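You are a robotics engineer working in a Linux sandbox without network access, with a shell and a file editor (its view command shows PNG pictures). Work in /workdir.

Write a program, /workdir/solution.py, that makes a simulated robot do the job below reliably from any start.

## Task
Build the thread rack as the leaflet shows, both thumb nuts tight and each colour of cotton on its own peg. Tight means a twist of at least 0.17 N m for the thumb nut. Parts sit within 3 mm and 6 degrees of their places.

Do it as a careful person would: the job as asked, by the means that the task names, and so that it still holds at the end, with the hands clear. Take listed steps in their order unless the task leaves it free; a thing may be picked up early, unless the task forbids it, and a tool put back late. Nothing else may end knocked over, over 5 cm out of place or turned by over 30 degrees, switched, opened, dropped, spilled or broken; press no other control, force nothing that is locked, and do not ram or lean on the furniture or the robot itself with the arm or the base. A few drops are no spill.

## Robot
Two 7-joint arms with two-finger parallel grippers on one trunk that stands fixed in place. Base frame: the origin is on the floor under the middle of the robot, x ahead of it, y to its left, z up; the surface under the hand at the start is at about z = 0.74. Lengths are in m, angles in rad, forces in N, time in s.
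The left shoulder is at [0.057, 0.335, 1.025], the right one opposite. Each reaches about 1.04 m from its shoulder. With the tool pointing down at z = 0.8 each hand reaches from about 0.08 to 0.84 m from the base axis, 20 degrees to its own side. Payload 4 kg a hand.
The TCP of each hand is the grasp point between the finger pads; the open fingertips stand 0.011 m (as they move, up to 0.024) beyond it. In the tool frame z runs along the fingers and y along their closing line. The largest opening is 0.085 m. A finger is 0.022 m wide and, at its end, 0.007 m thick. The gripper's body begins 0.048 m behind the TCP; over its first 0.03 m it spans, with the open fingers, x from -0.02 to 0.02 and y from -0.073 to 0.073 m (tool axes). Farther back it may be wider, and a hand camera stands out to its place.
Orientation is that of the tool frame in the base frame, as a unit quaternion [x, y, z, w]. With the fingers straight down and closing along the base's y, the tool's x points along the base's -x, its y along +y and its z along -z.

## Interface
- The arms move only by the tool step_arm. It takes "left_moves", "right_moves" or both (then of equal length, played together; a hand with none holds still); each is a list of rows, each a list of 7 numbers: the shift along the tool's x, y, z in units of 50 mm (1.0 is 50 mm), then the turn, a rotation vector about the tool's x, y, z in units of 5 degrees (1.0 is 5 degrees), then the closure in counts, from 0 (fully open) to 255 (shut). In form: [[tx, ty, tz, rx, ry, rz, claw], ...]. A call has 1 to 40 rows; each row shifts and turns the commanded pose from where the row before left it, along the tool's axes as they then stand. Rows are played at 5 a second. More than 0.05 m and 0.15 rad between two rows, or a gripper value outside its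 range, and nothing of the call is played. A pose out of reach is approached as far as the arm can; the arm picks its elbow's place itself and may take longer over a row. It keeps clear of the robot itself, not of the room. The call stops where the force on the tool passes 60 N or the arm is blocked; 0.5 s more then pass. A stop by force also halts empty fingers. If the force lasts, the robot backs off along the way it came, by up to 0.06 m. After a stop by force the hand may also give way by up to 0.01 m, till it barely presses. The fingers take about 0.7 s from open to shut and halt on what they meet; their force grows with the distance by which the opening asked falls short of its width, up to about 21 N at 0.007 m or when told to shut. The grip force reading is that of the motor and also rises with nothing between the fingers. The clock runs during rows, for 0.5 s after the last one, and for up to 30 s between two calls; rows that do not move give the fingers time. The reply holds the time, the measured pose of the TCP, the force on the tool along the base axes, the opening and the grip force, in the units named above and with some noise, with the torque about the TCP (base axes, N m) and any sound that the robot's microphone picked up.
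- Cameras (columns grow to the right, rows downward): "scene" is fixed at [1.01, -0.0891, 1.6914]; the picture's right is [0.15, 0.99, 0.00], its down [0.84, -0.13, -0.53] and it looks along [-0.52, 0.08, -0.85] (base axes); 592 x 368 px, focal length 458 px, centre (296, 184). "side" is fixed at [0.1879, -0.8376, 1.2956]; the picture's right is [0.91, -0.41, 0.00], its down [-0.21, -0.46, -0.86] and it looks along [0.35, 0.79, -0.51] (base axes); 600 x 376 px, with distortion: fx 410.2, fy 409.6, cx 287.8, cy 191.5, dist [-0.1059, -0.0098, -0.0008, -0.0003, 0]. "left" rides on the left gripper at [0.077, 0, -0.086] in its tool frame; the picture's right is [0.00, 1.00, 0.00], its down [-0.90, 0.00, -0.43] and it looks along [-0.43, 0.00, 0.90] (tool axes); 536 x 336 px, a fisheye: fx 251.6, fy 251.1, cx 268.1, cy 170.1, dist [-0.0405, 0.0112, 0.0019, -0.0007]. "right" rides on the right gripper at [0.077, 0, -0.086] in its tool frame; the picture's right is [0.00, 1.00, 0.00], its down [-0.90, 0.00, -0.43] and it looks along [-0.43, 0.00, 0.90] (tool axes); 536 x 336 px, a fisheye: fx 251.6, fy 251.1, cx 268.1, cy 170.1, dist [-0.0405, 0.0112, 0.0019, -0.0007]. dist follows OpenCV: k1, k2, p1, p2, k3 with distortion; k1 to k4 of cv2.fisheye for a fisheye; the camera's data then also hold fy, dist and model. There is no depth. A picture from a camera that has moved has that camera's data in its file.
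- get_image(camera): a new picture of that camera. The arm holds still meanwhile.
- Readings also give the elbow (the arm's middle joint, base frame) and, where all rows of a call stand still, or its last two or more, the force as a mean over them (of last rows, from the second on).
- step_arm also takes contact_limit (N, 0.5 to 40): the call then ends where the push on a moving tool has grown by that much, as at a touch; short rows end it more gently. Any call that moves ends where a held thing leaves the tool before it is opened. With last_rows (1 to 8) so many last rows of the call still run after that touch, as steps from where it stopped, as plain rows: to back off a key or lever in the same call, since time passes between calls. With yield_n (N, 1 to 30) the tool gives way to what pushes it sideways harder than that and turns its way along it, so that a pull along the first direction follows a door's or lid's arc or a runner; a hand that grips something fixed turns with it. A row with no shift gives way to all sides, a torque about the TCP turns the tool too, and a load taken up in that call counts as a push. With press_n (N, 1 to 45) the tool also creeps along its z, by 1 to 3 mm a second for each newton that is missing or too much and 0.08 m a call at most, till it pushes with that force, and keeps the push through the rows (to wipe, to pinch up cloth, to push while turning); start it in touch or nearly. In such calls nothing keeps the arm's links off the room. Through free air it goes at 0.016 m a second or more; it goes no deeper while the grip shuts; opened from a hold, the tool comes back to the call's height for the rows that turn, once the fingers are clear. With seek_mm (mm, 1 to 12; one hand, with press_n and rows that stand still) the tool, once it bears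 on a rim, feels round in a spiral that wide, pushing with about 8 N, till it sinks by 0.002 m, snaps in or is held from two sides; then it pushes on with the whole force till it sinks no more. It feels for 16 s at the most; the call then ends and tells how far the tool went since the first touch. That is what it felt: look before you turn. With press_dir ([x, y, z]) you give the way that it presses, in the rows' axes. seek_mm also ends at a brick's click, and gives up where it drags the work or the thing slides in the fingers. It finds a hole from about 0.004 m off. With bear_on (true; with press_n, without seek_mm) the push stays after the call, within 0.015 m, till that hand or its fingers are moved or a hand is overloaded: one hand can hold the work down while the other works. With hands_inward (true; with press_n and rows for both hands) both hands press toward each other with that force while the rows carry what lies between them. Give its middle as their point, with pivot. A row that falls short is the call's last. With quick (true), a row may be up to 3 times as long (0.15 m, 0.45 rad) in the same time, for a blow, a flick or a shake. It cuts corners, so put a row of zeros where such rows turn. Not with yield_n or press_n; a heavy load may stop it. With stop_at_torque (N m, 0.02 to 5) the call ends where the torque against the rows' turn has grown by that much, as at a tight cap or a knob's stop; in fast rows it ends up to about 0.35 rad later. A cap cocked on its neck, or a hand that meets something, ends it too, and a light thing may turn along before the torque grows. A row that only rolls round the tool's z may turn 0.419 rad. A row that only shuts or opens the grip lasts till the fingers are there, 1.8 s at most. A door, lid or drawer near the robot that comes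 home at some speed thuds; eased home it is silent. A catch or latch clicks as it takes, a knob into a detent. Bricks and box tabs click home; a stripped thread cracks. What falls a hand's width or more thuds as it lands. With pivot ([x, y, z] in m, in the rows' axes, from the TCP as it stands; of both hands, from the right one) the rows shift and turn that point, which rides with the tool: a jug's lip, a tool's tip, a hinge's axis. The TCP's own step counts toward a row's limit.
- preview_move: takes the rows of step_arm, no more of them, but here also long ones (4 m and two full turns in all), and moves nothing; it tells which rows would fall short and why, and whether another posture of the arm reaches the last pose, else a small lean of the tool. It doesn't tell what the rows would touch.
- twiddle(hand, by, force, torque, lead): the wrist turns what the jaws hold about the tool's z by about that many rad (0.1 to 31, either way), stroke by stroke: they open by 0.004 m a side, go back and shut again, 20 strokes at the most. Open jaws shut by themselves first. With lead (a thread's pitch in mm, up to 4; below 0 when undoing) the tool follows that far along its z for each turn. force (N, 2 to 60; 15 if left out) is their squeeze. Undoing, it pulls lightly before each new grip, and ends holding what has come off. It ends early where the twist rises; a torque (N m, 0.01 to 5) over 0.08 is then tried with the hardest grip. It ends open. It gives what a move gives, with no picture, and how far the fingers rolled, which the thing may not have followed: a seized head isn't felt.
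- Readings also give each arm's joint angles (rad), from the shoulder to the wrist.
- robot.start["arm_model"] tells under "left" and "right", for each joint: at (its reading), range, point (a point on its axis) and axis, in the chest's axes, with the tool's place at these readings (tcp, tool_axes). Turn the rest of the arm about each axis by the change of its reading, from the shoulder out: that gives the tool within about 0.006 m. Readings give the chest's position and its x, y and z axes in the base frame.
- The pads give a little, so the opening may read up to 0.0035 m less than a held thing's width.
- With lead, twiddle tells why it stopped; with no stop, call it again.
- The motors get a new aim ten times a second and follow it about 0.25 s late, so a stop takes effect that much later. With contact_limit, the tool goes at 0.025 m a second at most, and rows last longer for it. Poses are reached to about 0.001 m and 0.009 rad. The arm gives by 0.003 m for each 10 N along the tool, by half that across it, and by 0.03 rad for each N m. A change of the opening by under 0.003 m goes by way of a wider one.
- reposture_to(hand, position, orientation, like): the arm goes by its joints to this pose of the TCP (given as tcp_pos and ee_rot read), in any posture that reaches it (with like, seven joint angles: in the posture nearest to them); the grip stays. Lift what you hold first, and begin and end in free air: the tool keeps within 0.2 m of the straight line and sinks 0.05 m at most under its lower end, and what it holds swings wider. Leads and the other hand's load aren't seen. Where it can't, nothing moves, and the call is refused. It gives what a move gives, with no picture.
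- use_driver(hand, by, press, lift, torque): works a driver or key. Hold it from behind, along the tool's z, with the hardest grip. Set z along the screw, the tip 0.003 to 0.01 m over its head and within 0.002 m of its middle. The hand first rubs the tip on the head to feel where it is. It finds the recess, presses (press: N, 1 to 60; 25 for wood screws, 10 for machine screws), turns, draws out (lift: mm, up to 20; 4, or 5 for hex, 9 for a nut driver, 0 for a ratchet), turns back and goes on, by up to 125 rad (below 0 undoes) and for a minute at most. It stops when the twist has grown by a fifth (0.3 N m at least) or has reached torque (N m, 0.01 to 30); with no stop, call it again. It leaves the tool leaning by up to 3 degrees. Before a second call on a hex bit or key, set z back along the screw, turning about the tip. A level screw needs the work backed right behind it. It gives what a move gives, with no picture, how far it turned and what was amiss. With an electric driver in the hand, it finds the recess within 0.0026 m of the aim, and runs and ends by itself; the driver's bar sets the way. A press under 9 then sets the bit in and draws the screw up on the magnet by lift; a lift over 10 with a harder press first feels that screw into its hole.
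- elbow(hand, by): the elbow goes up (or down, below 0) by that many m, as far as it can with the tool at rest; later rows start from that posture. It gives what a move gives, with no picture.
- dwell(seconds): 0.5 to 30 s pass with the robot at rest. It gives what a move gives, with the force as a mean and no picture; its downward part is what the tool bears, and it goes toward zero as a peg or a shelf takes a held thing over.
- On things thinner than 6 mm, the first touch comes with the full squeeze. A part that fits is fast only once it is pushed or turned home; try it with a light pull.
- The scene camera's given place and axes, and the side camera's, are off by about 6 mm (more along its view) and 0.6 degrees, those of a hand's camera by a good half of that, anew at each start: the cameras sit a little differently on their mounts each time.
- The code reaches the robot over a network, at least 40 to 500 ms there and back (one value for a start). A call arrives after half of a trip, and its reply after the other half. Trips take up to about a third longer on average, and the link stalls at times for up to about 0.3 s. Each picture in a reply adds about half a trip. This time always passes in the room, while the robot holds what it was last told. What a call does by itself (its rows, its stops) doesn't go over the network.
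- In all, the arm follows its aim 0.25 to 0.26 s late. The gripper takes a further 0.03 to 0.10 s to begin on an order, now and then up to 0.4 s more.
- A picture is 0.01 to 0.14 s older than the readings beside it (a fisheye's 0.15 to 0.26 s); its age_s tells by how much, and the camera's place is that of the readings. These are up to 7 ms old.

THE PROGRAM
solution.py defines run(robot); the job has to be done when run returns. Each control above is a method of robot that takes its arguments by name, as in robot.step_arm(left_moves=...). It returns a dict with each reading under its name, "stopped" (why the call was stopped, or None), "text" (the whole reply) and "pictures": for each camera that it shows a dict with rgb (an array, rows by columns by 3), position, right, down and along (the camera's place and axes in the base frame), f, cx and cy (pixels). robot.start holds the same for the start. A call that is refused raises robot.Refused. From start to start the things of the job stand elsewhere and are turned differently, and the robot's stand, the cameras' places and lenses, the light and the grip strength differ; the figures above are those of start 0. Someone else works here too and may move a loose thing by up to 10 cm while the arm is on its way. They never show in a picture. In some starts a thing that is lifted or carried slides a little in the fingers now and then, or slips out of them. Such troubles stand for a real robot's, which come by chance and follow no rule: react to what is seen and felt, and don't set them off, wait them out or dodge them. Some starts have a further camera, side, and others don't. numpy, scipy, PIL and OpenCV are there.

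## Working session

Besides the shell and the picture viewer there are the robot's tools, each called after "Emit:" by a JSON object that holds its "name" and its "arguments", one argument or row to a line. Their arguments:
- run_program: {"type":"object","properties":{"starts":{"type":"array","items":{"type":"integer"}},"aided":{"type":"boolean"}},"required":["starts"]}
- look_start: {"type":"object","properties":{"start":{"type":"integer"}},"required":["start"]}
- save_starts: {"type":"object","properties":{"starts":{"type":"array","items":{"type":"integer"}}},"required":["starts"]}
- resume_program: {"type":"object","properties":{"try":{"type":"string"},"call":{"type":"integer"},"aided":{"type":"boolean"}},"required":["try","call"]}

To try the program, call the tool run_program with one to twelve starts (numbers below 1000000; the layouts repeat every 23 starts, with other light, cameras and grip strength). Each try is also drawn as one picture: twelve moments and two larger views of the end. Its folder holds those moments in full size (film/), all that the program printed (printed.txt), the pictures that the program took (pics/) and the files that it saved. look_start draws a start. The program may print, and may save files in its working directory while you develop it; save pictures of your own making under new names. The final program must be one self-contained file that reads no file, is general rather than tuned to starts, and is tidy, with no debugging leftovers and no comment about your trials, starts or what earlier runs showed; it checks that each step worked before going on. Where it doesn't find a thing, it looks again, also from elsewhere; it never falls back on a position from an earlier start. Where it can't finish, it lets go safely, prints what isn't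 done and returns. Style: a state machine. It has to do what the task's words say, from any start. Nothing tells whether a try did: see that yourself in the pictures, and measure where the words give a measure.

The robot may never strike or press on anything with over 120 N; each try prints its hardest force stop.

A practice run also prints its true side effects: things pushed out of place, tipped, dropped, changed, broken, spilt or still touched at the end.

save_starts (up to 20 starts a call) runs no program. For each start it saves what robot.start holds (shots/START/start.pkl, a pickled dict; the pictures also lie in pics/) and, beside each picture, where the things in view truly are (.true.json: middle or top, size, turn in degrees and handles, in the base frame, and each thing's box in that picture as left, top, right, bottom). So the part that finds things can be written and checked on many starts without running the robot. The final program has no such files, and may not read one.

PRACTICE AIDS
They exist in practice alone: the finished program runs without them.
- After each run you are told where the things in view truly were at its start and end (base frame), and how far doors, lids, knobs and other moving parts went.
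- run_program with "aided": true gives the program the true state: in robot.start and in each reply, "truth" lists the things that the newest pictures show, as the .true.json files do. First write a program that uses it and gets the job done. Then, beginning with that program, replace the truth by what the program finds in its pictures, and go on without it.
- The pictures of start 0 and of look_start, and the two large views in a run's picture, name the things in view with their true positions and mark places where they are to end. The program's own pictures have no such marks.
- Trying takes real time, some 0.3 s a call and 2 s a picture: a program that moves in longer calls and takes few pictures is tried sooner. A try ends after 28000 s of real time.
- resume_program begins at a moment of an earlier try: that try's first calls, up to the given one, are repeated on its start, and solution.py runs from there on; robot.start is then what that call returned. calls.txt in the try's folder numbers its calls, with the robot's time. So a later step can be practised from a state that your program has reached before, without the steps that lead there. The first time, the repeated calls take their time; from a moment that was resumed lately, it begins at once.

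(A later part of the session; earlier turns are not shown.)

```bash
cd /workdir && cat src/60_grasps.py src/65_steps.py
```

```text
# ---------------------------------------------------------------- choosing grasps

HOVER = 0.04


@dataclass
class Grips:
    """Ways to hold a shape: the tool's poses in its axes, the jaws (shut on it, and open round it) and their costs."""
    poses: np.ndarray
    jaws: np.ndarray
    costs: np.ndarray

    def __getitem__(self, chosen):
        return Grips(self.poses[chosen], self.jaws[chosen], self.costs[chosen])


def pinches(shape, closing, width, faces, anchors, pitches, depths, asides=(0,), weight=0.1, extra=0, marks=()):
    """Holds across a pair of faces: the anchor lies so deep in the pads and so far aside of their middle.

    A hold costs more for a short bite, for a long lever, and for each of the marks that the camera does not show.
    """
    tip, sideways = fingertip(width * MM), np.cross(closing, -Z)
    face = np.vstack([apply(solid.pose, list(itertools.product(*[Shape.spread(half, 1.5 * MM) for half in solid.half])))
                      for solid in faces])
    hand = hand_balls(int(width + 12))
    for anchor, pitch, depth, aside in itertools.product(anchors, pitches, depths, asides):
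        pose = frame_zx(np.array(anchor) * MM, -Z, sideways) @ turn(np.radians(pitch) * Y) \
            @ frame((aside * MM, 0, depth * MM - tip))
        local = (apply(inverse(pose), face + error * MM * sideways) for error in (-2, 2))
        patches = [points[(np.abs(points[:, 0]) < 10.5 * MM) & (np.abs(points[:, 2] - tip + 0.016) < 0.015)]
                   for points in local]
        bite = min(np.minimum(tip - patch[:, 2], 11 * MM - np.abs(patch[:, 0])).max(initial=0) for patch in patches)
        if bite < 3 * MM or shape.body.distance(np.c_[apply(pose, hand[:, :3]), hand[:, 3]]).min() < 3 * MM:
            continue
        if shape.body.distance(as_balls(apply(pose, MOUNT[None, :3, 3]))).min() < 0.04:
            continue
        spread = max(min(np.sqrt(patch.var(axis=0).sum()) for patch in patches), 0.1 * MM)
        lever = np.linalg.norm((apply(pose, patches[0].mean(axis=0)) - shape.core.mean(axis=0))[:2])
        if lever * weight < 25 * spread:
            cost = 6 * MM / spread + lever * (weight / 11 / spread + 8) + 3 * np.exp((3 * MM - bite) / (2 * MM))
            sights = [unit(apply(inverse(pose @ MOUNT), mark)) for mark in marks]
            cost += sum(1.5 * (sight[1] < -0.52) for sight in sights)
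            yield pose, np.array([width, max(width + 9, 24)]) * MM, cost + extra
            if width > 20 and shape is not SIDE:
                yield pose, np.array([width, width + 4.5]) * MM, cost + extra + 0.4


@functools.lru_cache(maxsize=None)
def grips_of(shape):
    def pitches(most):
        return range(-most, most + 1, 15)

    def plank(length, width, top, marks=()):
        return pinches(shape, Y, width, [box((-length, length), (0, 0), (0, top))],
                       [(x, 0, top / 2) for x in (0, -22, 22, -44, 44, -70, 70)], pitches(60), range(-10, 7, 2),
                       weight=0.6, marks=marks)

    if shape is REEL:
        holds = pinches(REEL, Y, 26, [box((0, 0), (0, 0), (0, 40))], [(0, 0, 28)], pitches(120), (1, 5, 9, 14), (-5, 0, 5))
    elif shape is NUT:
        holds = pinches(NUT, Y, 26, [box((0, 0), (0, 0), NUT_HEAD)], [(0, 0, 12)], pitches(180)[1:], (0, 2, 4, 6, 9),
                        (-8.5, -7, -3.5, 0, 3.5, 7, 8.5))
    elif shape is RAIL:
        holds = list(plank(110, 34, RAIL_TOP))
        for closing, x in itertools.product((X, Y), PEGS[1:3]):
            holds += pinches(RAIL, closing, 5.6, [box((x, x), (0, 0), (RAIL_TOP, PEG_TOP - 3))], [(x, 0, 25)],
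                             pitches(75), (4, 9), weight=0.6, extra=4)
    elif shape is BAR:
        holds = plank(114, 22, BAR_TOP, [np.array([x, 0, BAR_TOP]) * MM for x in (-SLOT_X, SLOT_X)])
    else:
        plates = [Solid(solid.pose, solid.half * [0, 1, 1]) for solid in SIDE.solids if not solid.round]
        anchors = [(0, -78, 24), (0, -55, 24), (0, -26, 46), (0, 0, 46), (0, 10, 52), (0, 26, 72), (0, 78, 60), (0, 78, 140)]
        post = [box((-5, 5), (78, 78), (104, 160))]
        holds = [hold for way in (-1, 1) for hold in (
            *pinches(SIDE, way * X, 10, plates, anchors, pitches(90), (2, 7, 14), weight=1.3),
            *pinches(SIDE, way * Y, 24, post, [(0, 78, 135)], pitches(135), (-6, -3, 0, 3, 10), weight=2.0))]
        for way, skew in itertools.product((-1, 1), np.radians([-40, -23, 23, 40])):
            holds += pinches(SIDE, way * heading(np.pi / 2 + skew), round(24 * np.cos(skew) + 10 * abs(np.sin(skew))), post,
                             [(0, 78, 135)], (-85, -75, -60, 60, 75, 85), (8, 14), weight=2.0, extra=2 + 3 * abs(skew))
    return Grips(*(np.array(column) for column in zip(*holds)))


def backed_off(poses, by=HOVER):
    """The poses drawn back as nearly upward as the plane of the pads allows."""
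    closing, poses = poses[..., :3, 1], poses.copy()
    poses[..., :3, 3] += by * unit(Z - closing[..., 2:] * closing)
    return poses


def awkwardness(hand, poses):
    """What it costs to work at the poses: the arm's strain, and the tool's lean."""
    flat = poses.reshape(-1, 4, 4)
    upward = flat[:, 2, :3]
    lean = 0.8 * (1 + upward[:, 2]) + 0.6 * np.maximum(-upward[:, 0], 0) + np.abs(upward[:, 1])
    cost = np.maximum(hand.strain(flat), hand.strain(backed_off(flat))) + lean
    return np.where(np.abs(upward[:, 1]) < 0.7, cost, np.inf).reshape(poses.shape[:-2])


def crowding(gaps):
    return np.where(gaps > MM, 3 * np.exp(-np.abs(gaps) / (2.5 * MM)) + 0.5 * np.exp(-np.abs(gaps) / 0.015), np.inf)


class Options:
    """The poses with which a hand could hold a thing at one place; their costs are made exact only as needed."""

    def __init__(self, hand, thing, pose, grips):
        self.hand, self.grips, self.obstacles = hand, grips, hand.obstacles(thing)
        self.poses = pose @ thing.shape.symmetries @ grips.poses[:, None]
        self.awkward = awkwardness(hand, self.poses)
        for failed in (pose for owner, pose in hand.rig.shunned if owner is hand):
            unlike = self.poses - failed
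            self.awkward += 4 * np.exp(-np.sum((unlike[..., :2, 3] / 0.03) ** 2, axis=-1)
                                       - np.sum((unlike[..., :3, :3] / 0.6) ** 2, axis=(-1, -2)))
        self.cost, self.exact = self.awkward.copy(), np.isinf(self.awkward)
        self.weigh(*np.nonzero(~self.exact), whole=False)

    def weigh(self, rows, columns, whole):
        spreads = self.grips.jaws[rows, 1]
        for spread in np.unique(spreads):
            chosen = rows[spreads == spread], columns[spreads == spread]
            poses, body = self.poses[chosen], self.hand.body(spread)
            if whole:
                gaps = np.min([*self.hand.clearance(poses, body, self.obstacles),
                               *self.hand.clearance(backed_off(poses, HOVER / 2), body, self.obstacles)], axis=0)
                for lift in LIFTS[:7:2]:
                    above = self.hand.raised(backed_off(poses), lift)
                    gaps = np.minimum(gaps, self.hand.clearance(above, body, self.obstacles)[0])
            else:
                tips = body[(body[:, 2] > body[:, 2].max() - 1e-6)]
                gaps = np.minimum(*self.hand.clearance(poses, tips, self.obstacles))
            self.cost[chosen] = self.awkward[chosen] + crowding(gaps)
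            self.exact[chosen] = whole | np.isinf(self.cost[chosen])

    def refine(self, rows):
        columns = np.argsort(self.cost[rows], axis=1)[:, :4]
        rows = np.broadcast_to(rows[:, None], columns.shape)
        vague = ~self.exact[rows, columns]
        self.weigh(rows[vague], columns[vague], whole=True)

    def best(self, row):
        return self.poses[row, self.cost[row].argmin()]


def agree(*options, count=1):
    """The cheapest grips that suit all the options: their indices and their costs."""
    while True:
        total = options[0].grips.costs + sum(option.cost.min(axis=1) for option in options)
        order = np.argsort(total)[:count + 15]
        order = order[np.isfinite(total[order])]
        best = order[:count]
        if all(option.exact[best, option.cost[best].argmin(axis=1)].all() for option in options):
            return best, total[best]
        for option in options:
            option.refine(order)


@dataclass
class Move:
    """One carry of a thing: to its place in the rack, or to a stop on the way where it is taken anew."""
    cost: float
    hand: Hand
    thing: Thing
    grasp: np.ndarray
    jaws: np.ndarray
    stop: np.ndarray = None


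def carry(hand, thing, start, goal, grips):
    """The best way to carry the thing from one pose to another in one hold, or None."""
    taking, leaving = Options(hand, thing, start, grips), Options(hand, thing, goal, grips)
    for row, cost in zip(*agree(taking, leaving)):
        return Move(cost + 0.5 * hand.is_parked, hand, thing, taking.best(row), grips.jaws[row])
    return None


def cheapest(moves):
    return min((move for move in moves if move), key=lambda move: move.cost, default=None)


def resting_places(rig, thing):
    """Poses in which the thing could be set down, well supported and clear of the others; a plank may bridge a gap."""
    shape, others = thing.shape, [other for other in rig.things if other is not thing]
    solids = Solids([solid for other in others for solid in other.solids])
    poses = []
    for rest in lying(shape, UPRIGHT + ON_EDGE * (shape is NUT), LEVELS):
        rest = shifted(rest, -apply(rest, shape.middle) * [1, 1, 0])
        level = apply(rest, shape.corners)[:, 2].min()
        outline = apply(rest, shape.edges[:, :3]) * [1, 1, 0]
        outline = outline[spread_out(outline, 24, 5 * MM)]
        outline = np.vstack([outline + 8 * MM * unit(outline), 0 * Z])
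        turns = shape.turns if rest[2, 2] > 0.9 else 1
        for yaw in yaw_of(rig.area.pose) + np.arange(0, 2 * np.pi / turns - 0.01, np.pi / 6):
            places = np.array([level_frame(point * [1, 1, 0], yaw) for point in raster(rig.area, 0.025)])
            ground = (outline @ places[:, :3, :3].transpose(0, 2, 1) + places[:, None, :3, 3]).reshape(-1, 3)
            borne = rig.on_table(ground) if level < TABLE + MM else solids.distance(as_balls(ground + (level - MM) * Z), MM) < 0
            clear = solids.distance(np.c_[ground + (level + 6 * MM) * Z, np.full(len(ground), 5 * MM)], MM) > 0
            borne, clear = borne.reshape(len(places), -1), clear.reshape(len(places), -1)
            poses += list(places[(borne.mean(axis=1) > (0.8 if shape in (RAIL, BAR) else 0.99)) & clear.all(axis=1)] @ rest)
    return np.array(poses).reshape(-1, 4, 4)


def ease(hand, thing, places, grips):
    """For each place about the least cost of holding the thing there in one of the grips."""
    result = np.full(len(places), np.inf)
    if not len(grips.costs):
        return result
    shape, obstacles, body = thing.shape, hand.obstacles(thing), hand.body(np.median(grips.jaws[:, 1]))
    holds, is_tip = shape.symmetries[::2 if shape.turns > 2 else 1] @ grips.poses[:, None], body[:, 2] > -0.02
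    for index, place in enumerate(places):
        poses = place @ holds
        floor = np.where(is_tip, apply(place, shape.corners)[:, 2].min(), TABLE)
        spare = np.min(poses[..., 2, :3] @ body[:, :3].T - body[:, 3] - floor, axis=-1) + poses[..., 2, 3]
        rows, columns = np.nonzero(spare > MM)
        poses = poses[rows, columns]
        cost = awkwardness(hand, poses) + grips.costs[rows]
        best = np.argsort(cost)[:min(12, np.isfinite(cost).sum()):2]
        if len(best):
            result[index] = np.min(cost[best] + crowding(hand.clearance(poses[best], body, obstacles)[0]))
    return result


def workable(hand, thing, pose):
    """A choice of the grips that work at this pose."""
    grips = grips_of(thing.shape)
    rows, _ = agree(Options(hand, thing, pose, grips), count=150)
    return grips[rows]


def by_way_of_a_stop(rig, thing, goal):
    """The best first move where the thing has to be set down and taken anew, or None."""
    taking, leaving = ({hand: grips for hand in rig.hands for grips in [workable(hand, thing, pose)] if len(grips.costs)}
                       for pose in (thing.pose, goal))
    if not taking or not leaving:
        return None
    everywhere = resting_places(rig, thing)
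    remoteness = np.linalg.norm(everywhere[:, :3, 3] - rig.all(BASE)[0].centre, axis=1)
    everywhere = everywhere[np.argsort(remoteness * np.random.default_rng(0).random(len(everywhere)))]
    moves = []
    for batch in range(0, min(len(everywhere), 1200), 300):
        places = everywhere[batch:batch + 300]
        promise = np.zeros(len(places))
        for choice, most in ((taking, np.inf), (leaving, 30)):
            hopeful = np.isfinite(promise)
            promise[hopeful] += np.minimum(np.min([ease(hand, thing, places[hopeful], grips[::1 + len(grips.costs) // 50])
                                                 for hand, grips in choice.items()], axis=0), most)
        for place in places[np.argsort(promise)[:min(10, np.isfinite(promise).sum())]]:
            first, second = (cheapest(carry(hand, thing, start, end, grips) for hand, grips in choice.items())
                             for choice, start, end in ((taking, thing.pose, place), (leaving, place, goal)))
            if first:
                first.stop = place
                first.cost += second.cost if second else 30 + 10 * tilt_of(place)
                moves.append(first)
        if any(move.cost < 30 for move in moves):
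            break
    return cheapest(moves)


def plan(rig, things, goals):
    """The best first move toward the first goal, or None; the things that are left must serve the later goals."""
    moves = [[cheapest(carry(hand, thing, thing.pose, goal, grips_of(thing.shape)) for hand in rig.hands) for thing in things]
             for goal in goals[:len(things)]]
    costs = np.array([[move.cost if move else 50 for move in row] for row in moves])
    costs[1:] = np.minimum(costs[1:], 15)
    direct = moves[0][linear_sum_assignment(costs)[1][0]]
    if direct and direct.cost < 11:
        return direct
    return cheapest([direct, *(by_way_of_a_stop(rig, thing, goals[0]) for thing in things)])


# ---------------------------------------------------------------- the leaflet's steps

@dataclass
class Joint:
    """How a kind of part meets the rack, in millimetres of the rack's axes.

    Its ends go in one after the other; each is aimed by its inset toward the part's middle,
    and goes in where it misses its opening by less than its window.
    """
    ends: np.ndarray
    depth: float
    windows: tuple = ((1.1, 1.1), (1.1, 1.1))
    insets: tuple = (0, 0)


ONE_END, TWO_ENDS = np.zeros((1, 3)), np.array([-SLOT_X * X, SLOT_X * X])
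JOINTS = {SIDE: Joint(np.array([-90 * Y, 90 * Y]), SLOT_TOP - SLOT_FLOOR, ((0.55, 4), (4, 0.8)), (3, 0.5)),
          RAIL: Joint(TWO_ENDS, DOWEL), REEL: Joint(ONE_END, PEG_TOP - RAIL_TOP),
          BAR: Joint(TWO_ENDS, STUD_TOP - POST_TOP), NUT: Joint(ONE_END, STUD_TOP - POST_TOP - BAR_TOP)}


@dataclass(eq=False)
class Step:
    """One part of the rack: it goes to a point (millimetres) of the part below, or midway between two."""
    name: str
    shape: Shape
    below: tuple = ()
    point: tuple = (0, 0, 0)
    colour: str = ""
    part: Thing = None
    done: bool = False
    failures: int = 0
    inspect_first: bool = False

    @property
    def goal(self):
        poses = [step.part.pose @ frame(np.array(self.point) * MM) for step in self.below]
        if len(poses) == 1:
            return poses[0]
        left, right = (pose[:3, 3] for pose in poses)
        return frame_zx((left + right) / 2, Z, right - left)

    def matched(self, pose):
        """The same placing of the part, with its axes as near to the goal's as its symmetry allows."""
        poses = pose @ self.shape.symmetries
        return poses[np.argmax(np.einsum("nij,ij->n", poses[:, :3, :3], self.goal[:3, :3]))]

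    def misses(self, pose):
        """By how much each end of the part at this pose misses its place, in the goal's axes."""
        ends = JOINTS[self.shape].ends * MM
        return apply(inverse(self.goal) @ self.matched(pose), ends) - ends

    def is_met_by(self, pose):
        """Whether the part at this pose is in its place; a nut counts from where it is caught on its stud."""
        misses, distance = self.misses(pose), 2.5 * MM
        if self.shape is NUT:
            misses[:, 2] -= np.clip(misses[:, 2], 0, 6 * MM)
            distance += 1.5 * MM
        return np.linalg.norm(misses, axis=1).max() < distance and tilt_of(self.matched(pose)) < 0.1


def leaflet_steps():
    base = Step("base", BASE)
    sides = [Step(f"{name} side", SIDE, (base,), (x, 0, SLOT_FLOOR)) for name, x in (("left", -SLOT_X), ("right", SLOT_X))]
    rails = [Step(f"{name} rail", RAIL, tuple(sides), (0, y, top)) for name, (y, top) in zip(("bottom", "middle", "top"), STEPS)]
    rows = (("white", "grey", "brown", "black"), ("green", "teal", "blue", "purple"), ("red", "orange", "yellow", "pink"))
    reels = [Step(f"{colour} reel", REEL, (rail,), (x, 0, RAIL_TOP), colour)
             for rail, colours in zip(rails[::-1], rows) for colour, x in zip(colours, PEGS)]
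    bar = Step("tie bar", BAR, tuple(sides), (0, STUD_Y, POST_TOP))
    nuts = [Step(f"{side.name.split()[0]} thumb nut", NUT, (side,), (0, STUD_Y, POST_TOP + BAR_TOP)) for side in sides]
    rails[0].inspect_first = bar.inspect_first = True
    return [base, *sides, *rails, *reels, bar, *nuts]
```

```bash
cd /workdir && cat src/40_arm.py src/50_motion.py
```

```text
# ---------------------------------------------------------------- arms

FULL_OPENING = 0.085
ROW_SHIFT, ROW_TURN = 0.045, 0.14
SHORT = "out of reach"


def claw_for(opening):
    return float(np.clip(255 * (1 - opening / (FULL_OPENING + 0.001)), 0, 255))


class Arm:
    """One arm: its readings, its kinematics and its plain moves."""

    def __init__(self, rig, name):
        self.rig, self.name = rig, name
        self.model = rig.robot.start["arm_model"][name]
        self.chest = np.array(rig.reply["chest position"], float)
        points = np.array(self.model["point"])
        self.shoulder = self.chest + [points[0][0], points[0][1], points[1][2]]
        self.upper = np.linalg.norm(points[3] - points[1])
        self.fore = np.linalg.norm(points[5] - points[3])
        self.tool = np.linalg.norm(np.array(self.model["tcp"]) - points[5])
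        self.roll_sign = np.sign(np.dot(self.model["axis"][6], self.model["tool_axes"][2]))
        self.offset, self.skew = np.zeros(3), np.eye(3)
        self.claw = 0.0
        self.aim = self.pose

    def reading(self, key):
        return np.array(self.rig.reply[f"{self.name}_{key}"], float)

    @property
    def pose(self):
        """The tool's pose: its reading, less the error that the last picture's data showed."""
        axes = Rotation.from_quat(self.reading("ee_rot")).as_matrix()
        return frame(self.reading("tcp_pos") + self.offset, self.skew @ axes)

    @property
    def opening(self):
        return float(self.reading("opening"))

    @property
    def force(self):
        steady = f"{self.name}_mean force" in self.rig.reply
        return self.reading("mean force" if steady else "force")

    def adopt(self, pose):
        """Takes the tool's pose from a picture, which gives it more exactly than the reading."""
        before = self.pose
        self.offset = pose[:3, 3] - self.reading("tcp_pos")
        self.skew = pose[:3, :3] @ Rotation.from_quat(self.reading("ee_rot")).as_matrix().T
        self.aim = self.aim @ inverse(before) @ pose

    # kinematics

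    def posture(self, poses):
        """For poses (n, 4, 4), with the elbow up: spare reach, wrist bend, last joint, elbow, wrist."""
        tool_x, tool_z = poses[:, :3, 0], poses[:, :3, 2]
        wrist = poses[:, :3, 3] - self.tool * tool_z
        length = np.linalg.norm(wrist - self.shoulder, axis=1)
        out = unit(wrist - self.shoulder)
        hinge = unit(np.cross(Z, out))
        used = np.minimum(length, self.upper + self.fore - 1e-6)
        along = (self.upper ** 2 - self.fore ** 2 + used ** 2) / (2 * used)
        rise = np.sqrt(np.maximum(self.upper ** 2 - along ** 2, 0))
        elbow = self.shoulder + along[:, None] * out + rise[:, None] * np.cross(out, hinge)
        forearm = unit(wrist - elbow)
        bend = np.arccos(np.clip(np.sum(forearm * tool_z, axis=1), -1, 1))
        pin = unit(np.cross(forearm, tool_z))
        pin *= np.where(np.sum(pin * hinge, axis=1) < -0.5, -1, 1)[:, None]
        zero = np.cross(tool_z, pin)
        roll = np.arctan2(np.sum(np.cross(zero, tool_x) * tool_z, axis=1), np.sum(zero * tool_x, axis=1))
        spare = np.minimum(self.upper + self.fore - length, length - 0.27)
        return spare, bend, roll, elbow, wrist

    @property
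    def is_twisted(self):
        """Whether the arm has got into another posture than the one that its moves are planned for."""
        _, bend, roll, _, _ = self.posture(self.pose[None])
        return bend[0] > 0.3 and abs(self.roll_sign * self.reading("joint angles")[6] - roll[0]) > 1.2

    def forward(self, joints):
        pose = np.eye(4)
        for angle, at, point, axis in zip(joints, self.model["at"], self.model["point"], self.model["axis"]):
            pose = pose @ frame(point) @ turn(unit(axis) * (angle - at)) @ frame(-np.array(point))
        return frame(self.chest) @ pose @ frame(self.model["tcp"], np.array(self.model["tool_axes"]).T)

    def elbow_up_joints(self, pose):
        _, bend, roll, _, wrist = self.posture(pose[None])
        out = wrist[0] - self.shoulder
        swing = np.arctan2(out[1], out[0]) * np.sign(self.model["axis"][0][2])

        def miss(joints):
            error = inverse(pose) @ self.forward(joints)
            return np.r_[error[:3, 3], 0.3 * rotation_vector(error), joints[2]]

        return least_squares(miss, [swing, 0.5, 0, 1.3, 0, bend[0], self.roll_sign * roll[0]]).x

    def strain(self, poses):
        """What the poses cost the arm; infinite where it cannot take them."""
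        spare, bend, roll, _, _ = self.posture(poses)
        cost = (2 * np.exp(-np.abs(spare) / 0.02) + 4 * np.exp(-np.abs(spare) / 0.004) + np.exp((bend - 2.0) / 0.12)
                + 1.5 * np.exp(-bend / 0.2) + np.exp((np.abs(roll) - 2.7) / 0.3))
        return np.where((spare > 1.5 * MM) & (bend < 1.99) & (np.abs(roll) < 2.8), cost, np.inf)

    def polar(self, pose):
        """The wrist's bearing, distance and height from the shoulder, the tool's z as seen that way, and its roll."""
        out = pose[:3, 3] - self.tool * pose[:3, 2] - self.shoulder
        bearing = np.arctan2(out[1], out[0])
        seen = turn(-bearing * Z) @ pose
        roll = yaw_of(inverse(frame_zx(0 * Z, seen[:3, 2], np.cross(seen[:3, 2], Y))) @ seen)
        return np.array([bearing, np.hypot(out[0], out[1]), out[2], *seen[:3, 2], roll])

    def from_polar(self, polar):
        bearing, distance, height, *tool_z, roll = polar
        seen = frame_zx([distance, 0, height] + self.tool * unit(tool_z), tool_z, np.cross(tool_z, Y))
        return level_frame(self.shoulder, bearing) @ seen @ turn(roll * Z)

    def sweep(self, start, goal, spacing=0.025):
        """Poses on the way round the shoulder to the goal, rolling the way that the last joint allows."""
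        first, last = self.polar(start), self.polar(goal)
        for polar, pose in ((first, start), (last, goal)):
            roll = self.posture(pose[None])[2][0]
            polar[6] = roll + wrapped(polar[6] - roll) if abs(polar[6]) > 1.8 and abs(roll) > 1.8 else polar[6]
        if abs(first[6]) > 2.0 and gap(start, self.pose)[1] < 0.5:
            joint = self.roll_sign * self.reading("joint angles")[6]
            first[6] = joint + wrapped(first[6] - joint)
        change = np.abs(last - first)
        length = max(gap(start, goal)[0], 0.17 * (change[6] + change[0]), 0.2 * np.linalg.norm(change[3:6]))
        return np.array([self.from_polar(first + share * (last - first))
                         for share in np.linspace(0, 1, 2 + int(length / spacing))])

    def raised(self, poses, lift):
        """The poses lifted, and moved in or out where that would take them out of reach."""
        out = poses[:, :3, 3] - self.tool * poses[:, :3, 2] - self.shoulder
        length, distance = np.linalg.norm(out, axis=1), np.hypot(out[:, 0], out[:, 1])
        least, most = (np.sqrt(np.maximum(limit ** 2 - (out[:, 2] + lift) ** 2, 0.01))
                       for limit in (np.minimum(length, 0.3), np.maximum(length, self.upper + self.fore - 0.015)))
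        poses = poses.copy()
        poses[:, :2, 3] += out[:, :2] * (np.clip(distance, least, most) / distance - 1)[:, None]
        poses[:, 2, 3] += lift
        return poses

    # moves

    def rows(self, poses, step, turning):
        """Rows that pass along the poses at an even pace; step is a row's length, for all poses or for each."""
        poses = [self.aim, *poses]
        legs = np.array([gap(a, b) for a, b in zip(poses, poses[1:])])
        clock = np.r_[0, np.cumsum(np.maximum(legs[:, 0] / step, legs[:, 1] / turning) + 1e-6)]
        rows, at = [], self.aim
        for place in np.interp(np.linspace(0, clock[-1], 2 + int(clock[-1]))[1:], clock, np.arange(len(poses))):
            leg = min(int(place), len(legs) - 1)
            following = between(poses[leg], poses[leg + 1], place - leg)
            change = inverse(at) @ following
            rows.append([*(change[:3, 3] / 0.05).tolist(),
                         *(np.degrees(rotation_vector(change)) / 5).tolist(), self.claw])
            at = following
        return rows

    def still(self, count):
        return [[0.0] * 6 + [self.claw] for _ in range(count)]

    def play(self, rows, **options):
        """Plays rows; returns why the arm was stopped, or None."""
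        for first in range(0, len(rows), 40):
            reply = self.rig.call("step_arm", **{f"{self.name}_moves": rows[first:first + 40]}, **options)
            if reply["stopped"] or SHORT in reply["text"]:
                return reply["stopped"] or SHORT
        return None

    def follow(self, poses, step=ROW_SHIFT, rest=1, wait=0, turning=ROW_TURN, **options):
        """Moves through the poses, between so many still rows; returns why the arm was stopped, or None."""
        stopped = self.play(self.still(wait) + self.rows(poses, step, turning) + self.still(rest), **options)
        if not stopped and self.is_at(poses[-1]):
            self.aim = between(poses[-1], self.pose, 0.25)
        else:
            self.aim = poses[-1] if not stopped and self.is_pressing else self.pose
        return stopped

    @property
    def is_pressing(self):
        return np.linalg.norm(self.force) > 6

    def is_at(self, pose, distance=6 * MM, angle=0.04):
        return bool(np.all(np.array(gap(self.pose, pose)) < [distance, angle]))

    def set_opening(self, opening):
        self.claw = claw_for(opening)
        self.play(self.still(1))

    def shut(self):
        self.claw = 255.0
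        self.play(self.still(1))

    def special(self, control, **arguments):
        """A control that leaves the tool at a pose of its own choosing."""
        reply = self.rig.call(control, hand=self.name, **arguments)
        self.aim = self.pose
        return reply

    def reposture(self, pose):
        """Goes by the joints to the pose, with the elbow up."""
        self.special("reposture_to", position=(pose[:3, 3] - self.offset).tolist(),
                     orientation=Rotation.from_matrix(pose[:3, :3]).as_quat().tolist(),
                     like=self.elbow_up_joints(pose).tolist())


# ---------------------------------------------------------------- moving among things

LIFTS = np.arange(14) * 0.025
ROOM = 0.04
GAZES = orientations((0, 0.3, 0.6, 0.9, 1.2), 12, 12)


def cheapest_levels(toll):
    """For each station the level of the cheapest way that climbs at the first and comes down at the last."""
    total, choices = np.cumsum(toll[0]), []
    for station in toll[1:]:
        options = np.array([np.r_[np.inf, total[:-1]] + 0.4, total, np.r_[total[1:], np.inf] + 0.4])
        choices.append(options.argmin(axis=0) - 1)
        total = options.min(axis=0) + station
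    levels = [np.argmin(total + np.cumsum(toll[-1]) - toll[-1])]
    for choice in choices[::-1]:
        levels.append(levels[-1] + choice[levels[-1]])
    return levels[::-1]


class Load:
    """A thing between the fingers; its hold is its pose in the tool's axes."""

    # How far the hold may be off: across the pads, along their closing line, and upward.
    FIRM = (1.0, 0.6, 0.06), (0.008, 0.002, 0.008)
    SLID = (1.0, 0.6, 8), (0.008, 0.002, 0.008)
    SWUNG = (0.5, 0.6, 6), (0.015, 0.2, 0.015)

    def __init__(self, thing, jaws, hold, upward):
        self.thing, self.jaws, self.hold, self.anchor = thing, jaws, hold, hold
        self.origin, self.upward, self.best = thing.pose, upward, 0.55

    @property
    def grips(self):
        return Grips(inverse(self.hold)[None], self.jaws[None], np.zeros(1))

    def below(self, tool):
        """Where the thing would be if it had fallen from the tool at this pose, as high as it was taken from."""
        pose = tool @ self.hold
        if np.linalg.norm((pose - self.origin)[:2, 3]) < 0.02:
            return Thing(self.thing.shape, self.origin)
        return Thing(self.thing.shape, shifted(pose, (self.origin - pose)[2, 3] * Z))

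    def fitted(self, view, others, hold, upward, freedom, reaches):
        trial = Thing(self.thing.shape, view.tool @ hold)
        axes = frame_zx(0 * Z, upward * [1, 0, 1], np.cross(Y, upward))
        return fit(trial, [view], others, leeway(*freedom, view.tool @ axes, trial.centre), reaches)

    def slid(self, view, others, firm):
        """The thing as the picture shows it if it has plainly slid down or, being long, swung; else None."""
        shape, upward = self.thing.shape, view.tool[2, :3]
        long, down = shape.size > 0.05, -unit(upward * [1, 0, 1])
        slides = [(0, 0)] if long else []
        if firm.score < 0.8 * self.best and shape is not NUT:
            slides = itertools.product(np.arange(-4, 25, 4) * MM, (0, -0.15, 0.15) if long else (0,))
        trials = [self.fitted(view, others, frame(drop * down) @ turn(pitch * Y) @ self.anchor, upward,
                              self.SWUNG if long else self.SLID, (6, 3, 2)) for drop, pitch in slides]
        best = max((trial for trial in trials if long or gap(trial.pose, firm.pose)[0] > 4 * MM),
                   key=lambda trial: trial.score, default=firm)
        note("hold", self.thing, "firm", firm.score, firm.seen, deviation(view.tool @ self.anchor, firm.pose, view.tool, shape), "SLID" if best.score > max(firm.score + (0.05 if long else 0.1), 0.3) else "loose", best.score, best.seen, deviation(view.tool @ self.anchor, best.pose, view.tool, shape))  # DBG
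        return best if best.score > max(firm.score + (0.05 if long else 0.1), 0.3) else None

    def measure(self, view, others):
        """Brings the hold up to date by a picture."""
        firm = self.fitted(view, others, self.anchor, self.upward, self.FIRM, (4, 2))
        slid = self.slid(view, others, firm)
        if slid:
            self.anchor = inverse(view.tool) @ slid.pose
        if slid or firm.score > 0.6 * self.best:
            seen = slid or firm
            self.hold, self.best = inverse(view.tool) @ seen.pose, max(self.best, seen.score)
        self.thing.pose = view.tool @ self.hold
        view.load = Solids([solid.moved(self.hold) for solid in self.thing.shape.solids])


class Hand(Arm):
    """An arm with its camera and its load, which keeps clear of what has been found."""

    def __init__(self, rig, name):
        super().__init__(rig, name)
        self.camera = Camera()
        self.load = None

    @property
    def other(self):
        return next(hand for hand in self.rig.hands if hand is not self)

    def look(self):
        view = View(self.rig.picture(self.name), self.camera, self.opening)
        self.adopt(view.tool)
        if self.load:
            self.load.measure(view, self.rig.things)
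        return view

    def obstacles(self, *without):
        columns = [rod(*hand.shoulder[:2] / MM, (600, 1100), 130) for hand in self.rig.hands]
        return Solids([solid for thing in self.rig.things if thing not in without for solid in thing.solids] + columns)

    def body(self, opening, hold=None, shape=None):
        """Balls, in the tool's axes, for the hand and what it holds."""
        balls = hand_balls(int(round(np.clip(opening, 0, FULL_OPENING) / MM)))
        if hold is None:
            return balls
        return np.vstack([balls, np.c_[apply(hold, shape.balls[:, :3]), shape.balls[:, 3]]])

    def own_body(self):
        if self.load:
            return self.body(self.opening, self.load.hold, self.load.thing.shape)
        return self.body(max(self.opening, (1 - self.claw / 255) * FULL_OPENING))

    def clearance(self, poses, body, obstacles):
        """For each pose the least gap to an obstacle, and the height of the lowest point over the floor."""
        _, _, _, elbow, wrist = self.posture(poses)
        forearm = wrist[:, None] + np.linspace(0, 1, 5)[:, None] * (elbow - wrist)[:, None]
        centres = np.concatenate([body[:, :3] @ poses[:, :3, :3].transpose(0, 2, 1) + poses[:, None, :3, 3], forearm], 1)
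        radii = np.broadcast_to(np.r_[body[:, 3], [0.06] * 5], centres.shape[:2])
        gaps = obstacles.distance(np.c_[centres.reshape(-1, 3), radii.ravel()], ROOM).reshape(radii.shape)
        return gaps.min(axis=1), (centres[..., 2] - radii).min(axis=1) - self.rig.floor

    def route(self, goal):
        """The lowest roomy way to the goal, and the clearance along it."""
        sweep = self.sweep(self.aim, goal)
        poses = np.stack([self.raised(sweep, lift) for lift in LIFTS], axis=1)
        gaps, height = self.clearance(poses.reshape(-1, 4, 4), self.own_body(), self.obstacles())
        gaps = np.minimum(gaps, height)
        toll = (1 + 40 * (1 - gaps / ROOM) ** 4 + 1000 * (gaps < 0) + 4 * np.clip(1 - height / 0.08, 0, 1)
                + 100 * np.isinf(self.strain(poses.reshape(-1, 4, 4)))).reshape(poses.shape[:2])
        levels = cheapest_levels(toll)
        cells = ([(0, level) for level in range(levels[0])] + list(enumerate(levels))
                 + [(len(sweep) - 1, level) for level in range(levels[-1])[::-1]])
        stations, levels = np.array(cells).T
        gaps = gaps.reshape(toll.shape)[stations, levels]
        if gaps.min() < min(gaps[0], gaps[-1], 0) - 2 * MM:
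            raise Blocked(f"there is no free way for the {self.name} hand")
        return poses[stations, levels], gaps

    def travel(self, poses, gaps):
        """Passes along poses, slowly where there is little room or the wrist is nearly straight; True if it arrives."""
        pace = np.clip(ndimage.minimum_filter1d(self.posture(poses)[1], 3) / 0.6, 0.5, 1)
        stopped = self.follow(poses, pace * np.clip(1.2 * gaps, 0.012, ROW_SHIFT), turning=pace * ROW_TURN)
        if stopped not in (None, SHORT) or self.is_pressing:
            self.follow(self.raised(self.pose[None], 0.03), 0.012)
            raise Trouble(f"the {self.name} hand met something on its way")
        return self.is_at(poses[-1])

    def go(self, goal):
        """Goes over and round things to a pose in free air; it makes sure of its place before it comes near them."""
        for remedy in (self.straighten, self.start_afresh, self.straighten, None):
            poses, gaps = self.route(goal)
            stage = 1 + max(np.flatnonzero(gaps > 0.85 * ROOM), default=0)
            legs = (slice(1, stage), slice(stage, None)) if 4 < stage < len(poses) else (slice(1, None),)
            gaps = ndimage.minimum_filter1d(gaps, 3)
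            if all(self.travel(poses[leg], gaps[leg]) for leg in legs):
                return
            note("not there", self.name, deviation(goal, self.pose), self.reading("joint angles"))  # DBG
            if remedy:
                remedy()
        raise Blocked(f"the {self.name} hand did not reach its goal")

    def start_afresh(self):
        """Rises clear of everything and takes the usual posture, out to the side."""
        berth = shifted(self.berth, 0.1 * bool(self.load) * Z)
        note("afresh", self.name, self.reading("joint angles"))  # DBG
        self.follow(self.raised(self.aim[None], max(berth[2, 3] - self.aim[2, 3], MM)), 0.03)
        if self.pose[2, 3] > berth[2, 3] - 0.12:
            self.reposture(berth)

    def straighten(self):
        """Brings the elbow back up where it has drifted aside."""
        if self.posture(self.pose[None])[3][0, 2] - self.reading("elbow")[2] > 0.015:
            self.special("elbow", by=0.2)

    def stance(self, bearing, distance, height, pitch=0.0):
        """A pose by the tool's bearing and distance from the shoulder, with the camera on the far side."""
        out = heading(bearing)
        position = self.shoulder * [1, 1, 0] + distance * out + height * Z
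        return frame_zx(position, np.sin(pitch) * out - np.cos(pitch) * Z, out + Z)

    @property
    def berth(self):
        """The pose out to the side in which the arm leaves the table to the other one."""
        return self.stance(1.35 * np.sign(self.shoulder[1]), 0.36, 1.15)

    @property
    def is_parked(self):
        return self.is_at(self.berth, 0.02, 0.1)

    def park(self):
        if not self.is_parked:
            self.go(self.berth)

    def effort(self, poses):
        """About how many seconds it takes to get to each pose."""
        roll = np.abs(self.posture(poses)[2] - self.posture(self.aim[None])[2])
        lean = np.linalg.norm(poses[:, :3, 2] - self.aim[:3, 2], axis=1)
        return np.maximum(np.linalg.norm(poses[:, :3, 3] - self.aim[:3, 3], axis=1) / 0.2, np.hypot(roll, lean) / 0.7)

    def viewpoints(self, point, distance, flattest=1.0):
        """Poses that aim the camera at the point from this distance, and what they cost the arm."""
        cameras = GAZES @ self.camera.mount
        poses = GAZES.copy()
        poses[:, :3, 3] = point - distance * cameras[:, :3, 2] - cameras[:, :3, 3]
        slant = np.arccos(-cameras[:, 2, 2])
        cost = self.strain(poses)
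        usable = (slant <= flattest) & (cost < 1.5)
        return poses[usable], cost[usable]

    def first_free(self, poses, cost, margin=0.025):
        """The cheapest of the poses at which the hand has room, or None."""
        order, body, obstacles = np.argsort(cost), self.own_body(), self.obstacles()
        for first in range(0, len(order), 40):
            batch = poses[order[first:first + 40]]
            gaps, height = self.clearance(batch, body, obstacles)
            free = np.flatnonzero((gaps >= margin) & (height > 0.06))
            if len(free):
                return batch[free[0]]
        return None

    def outlook(self, point, distance, earlier=(), **slants):
        """A free pose that shows the point: near at hand, from above, and unlike the earlier ones."""
        for farther in (1, 1.2, 1.5, 2):
            poses, cost = self.viewpoints(point, farther * distance, **slants)
            gaze = poses[:, :3, :3] @ self.camera.mount[:3, 2]
            cost = cost + 0.12 * self.effort(poses) + 2 * (1 + gaze[:, 2])
            for pose in earlier:
                cost += 3 * np.exp(-np.linalg.norm(gaze - pose[:3, :3] @ self.camera.mount[:3, 2], axis=1) / 0.4)
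                cost += np.exp(-np.linalg.norm(poses[:, :3, 0] - pose[:3, 0], axis=1) / 0.8)
            pose = self.first_free(poses, cost)
            if pose is not None:
                return pose
        return None

    def handicap(self, point):
        """How awkward it is for this hand to look at the point."""
        poses, cost = self.viewpoints(point, 0.32)
        return np.min(cost + 2 * (1 + poses[:, 2, :3] @ self.camera.mount[:3, 2]), initial=9) \
            + 0.3 * np.linalg.norm(point - self.shoulder)


class Rig:
    """The robot with its newest readings, and the things that have been found."""

    def __init__(self, robot):
        self.robot, self.reply, self.things = robot, robot.start, []
        self.floor, self.area, self.ground = TABLE, None, None
        self.attempt, self.shunned = [], []
        self.hands = [Hand(self, name) for name in ("left", "right")]

    def call(self, control, **arguments):
        try:
            self.reply = getattr(self.robot, control)(**arguments)
        except self.robot.Refused as refusal:
            raise Trouble(f"{control} was refused: {refusal}") from None
        return self.reply

    def picture(self, camera):
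        return self.robot.get_image(camera=camera)["pictures"][camera]

    def all(self, *shapes):
        return [thing for thing in self.things if thing.shape in shapes]

    def on_table(self, points):
        """Whether the points lie where the table is known to be: among the things that stood on it."""
        return self.ground.find_simplex(points[:, :2]) >= 0
```

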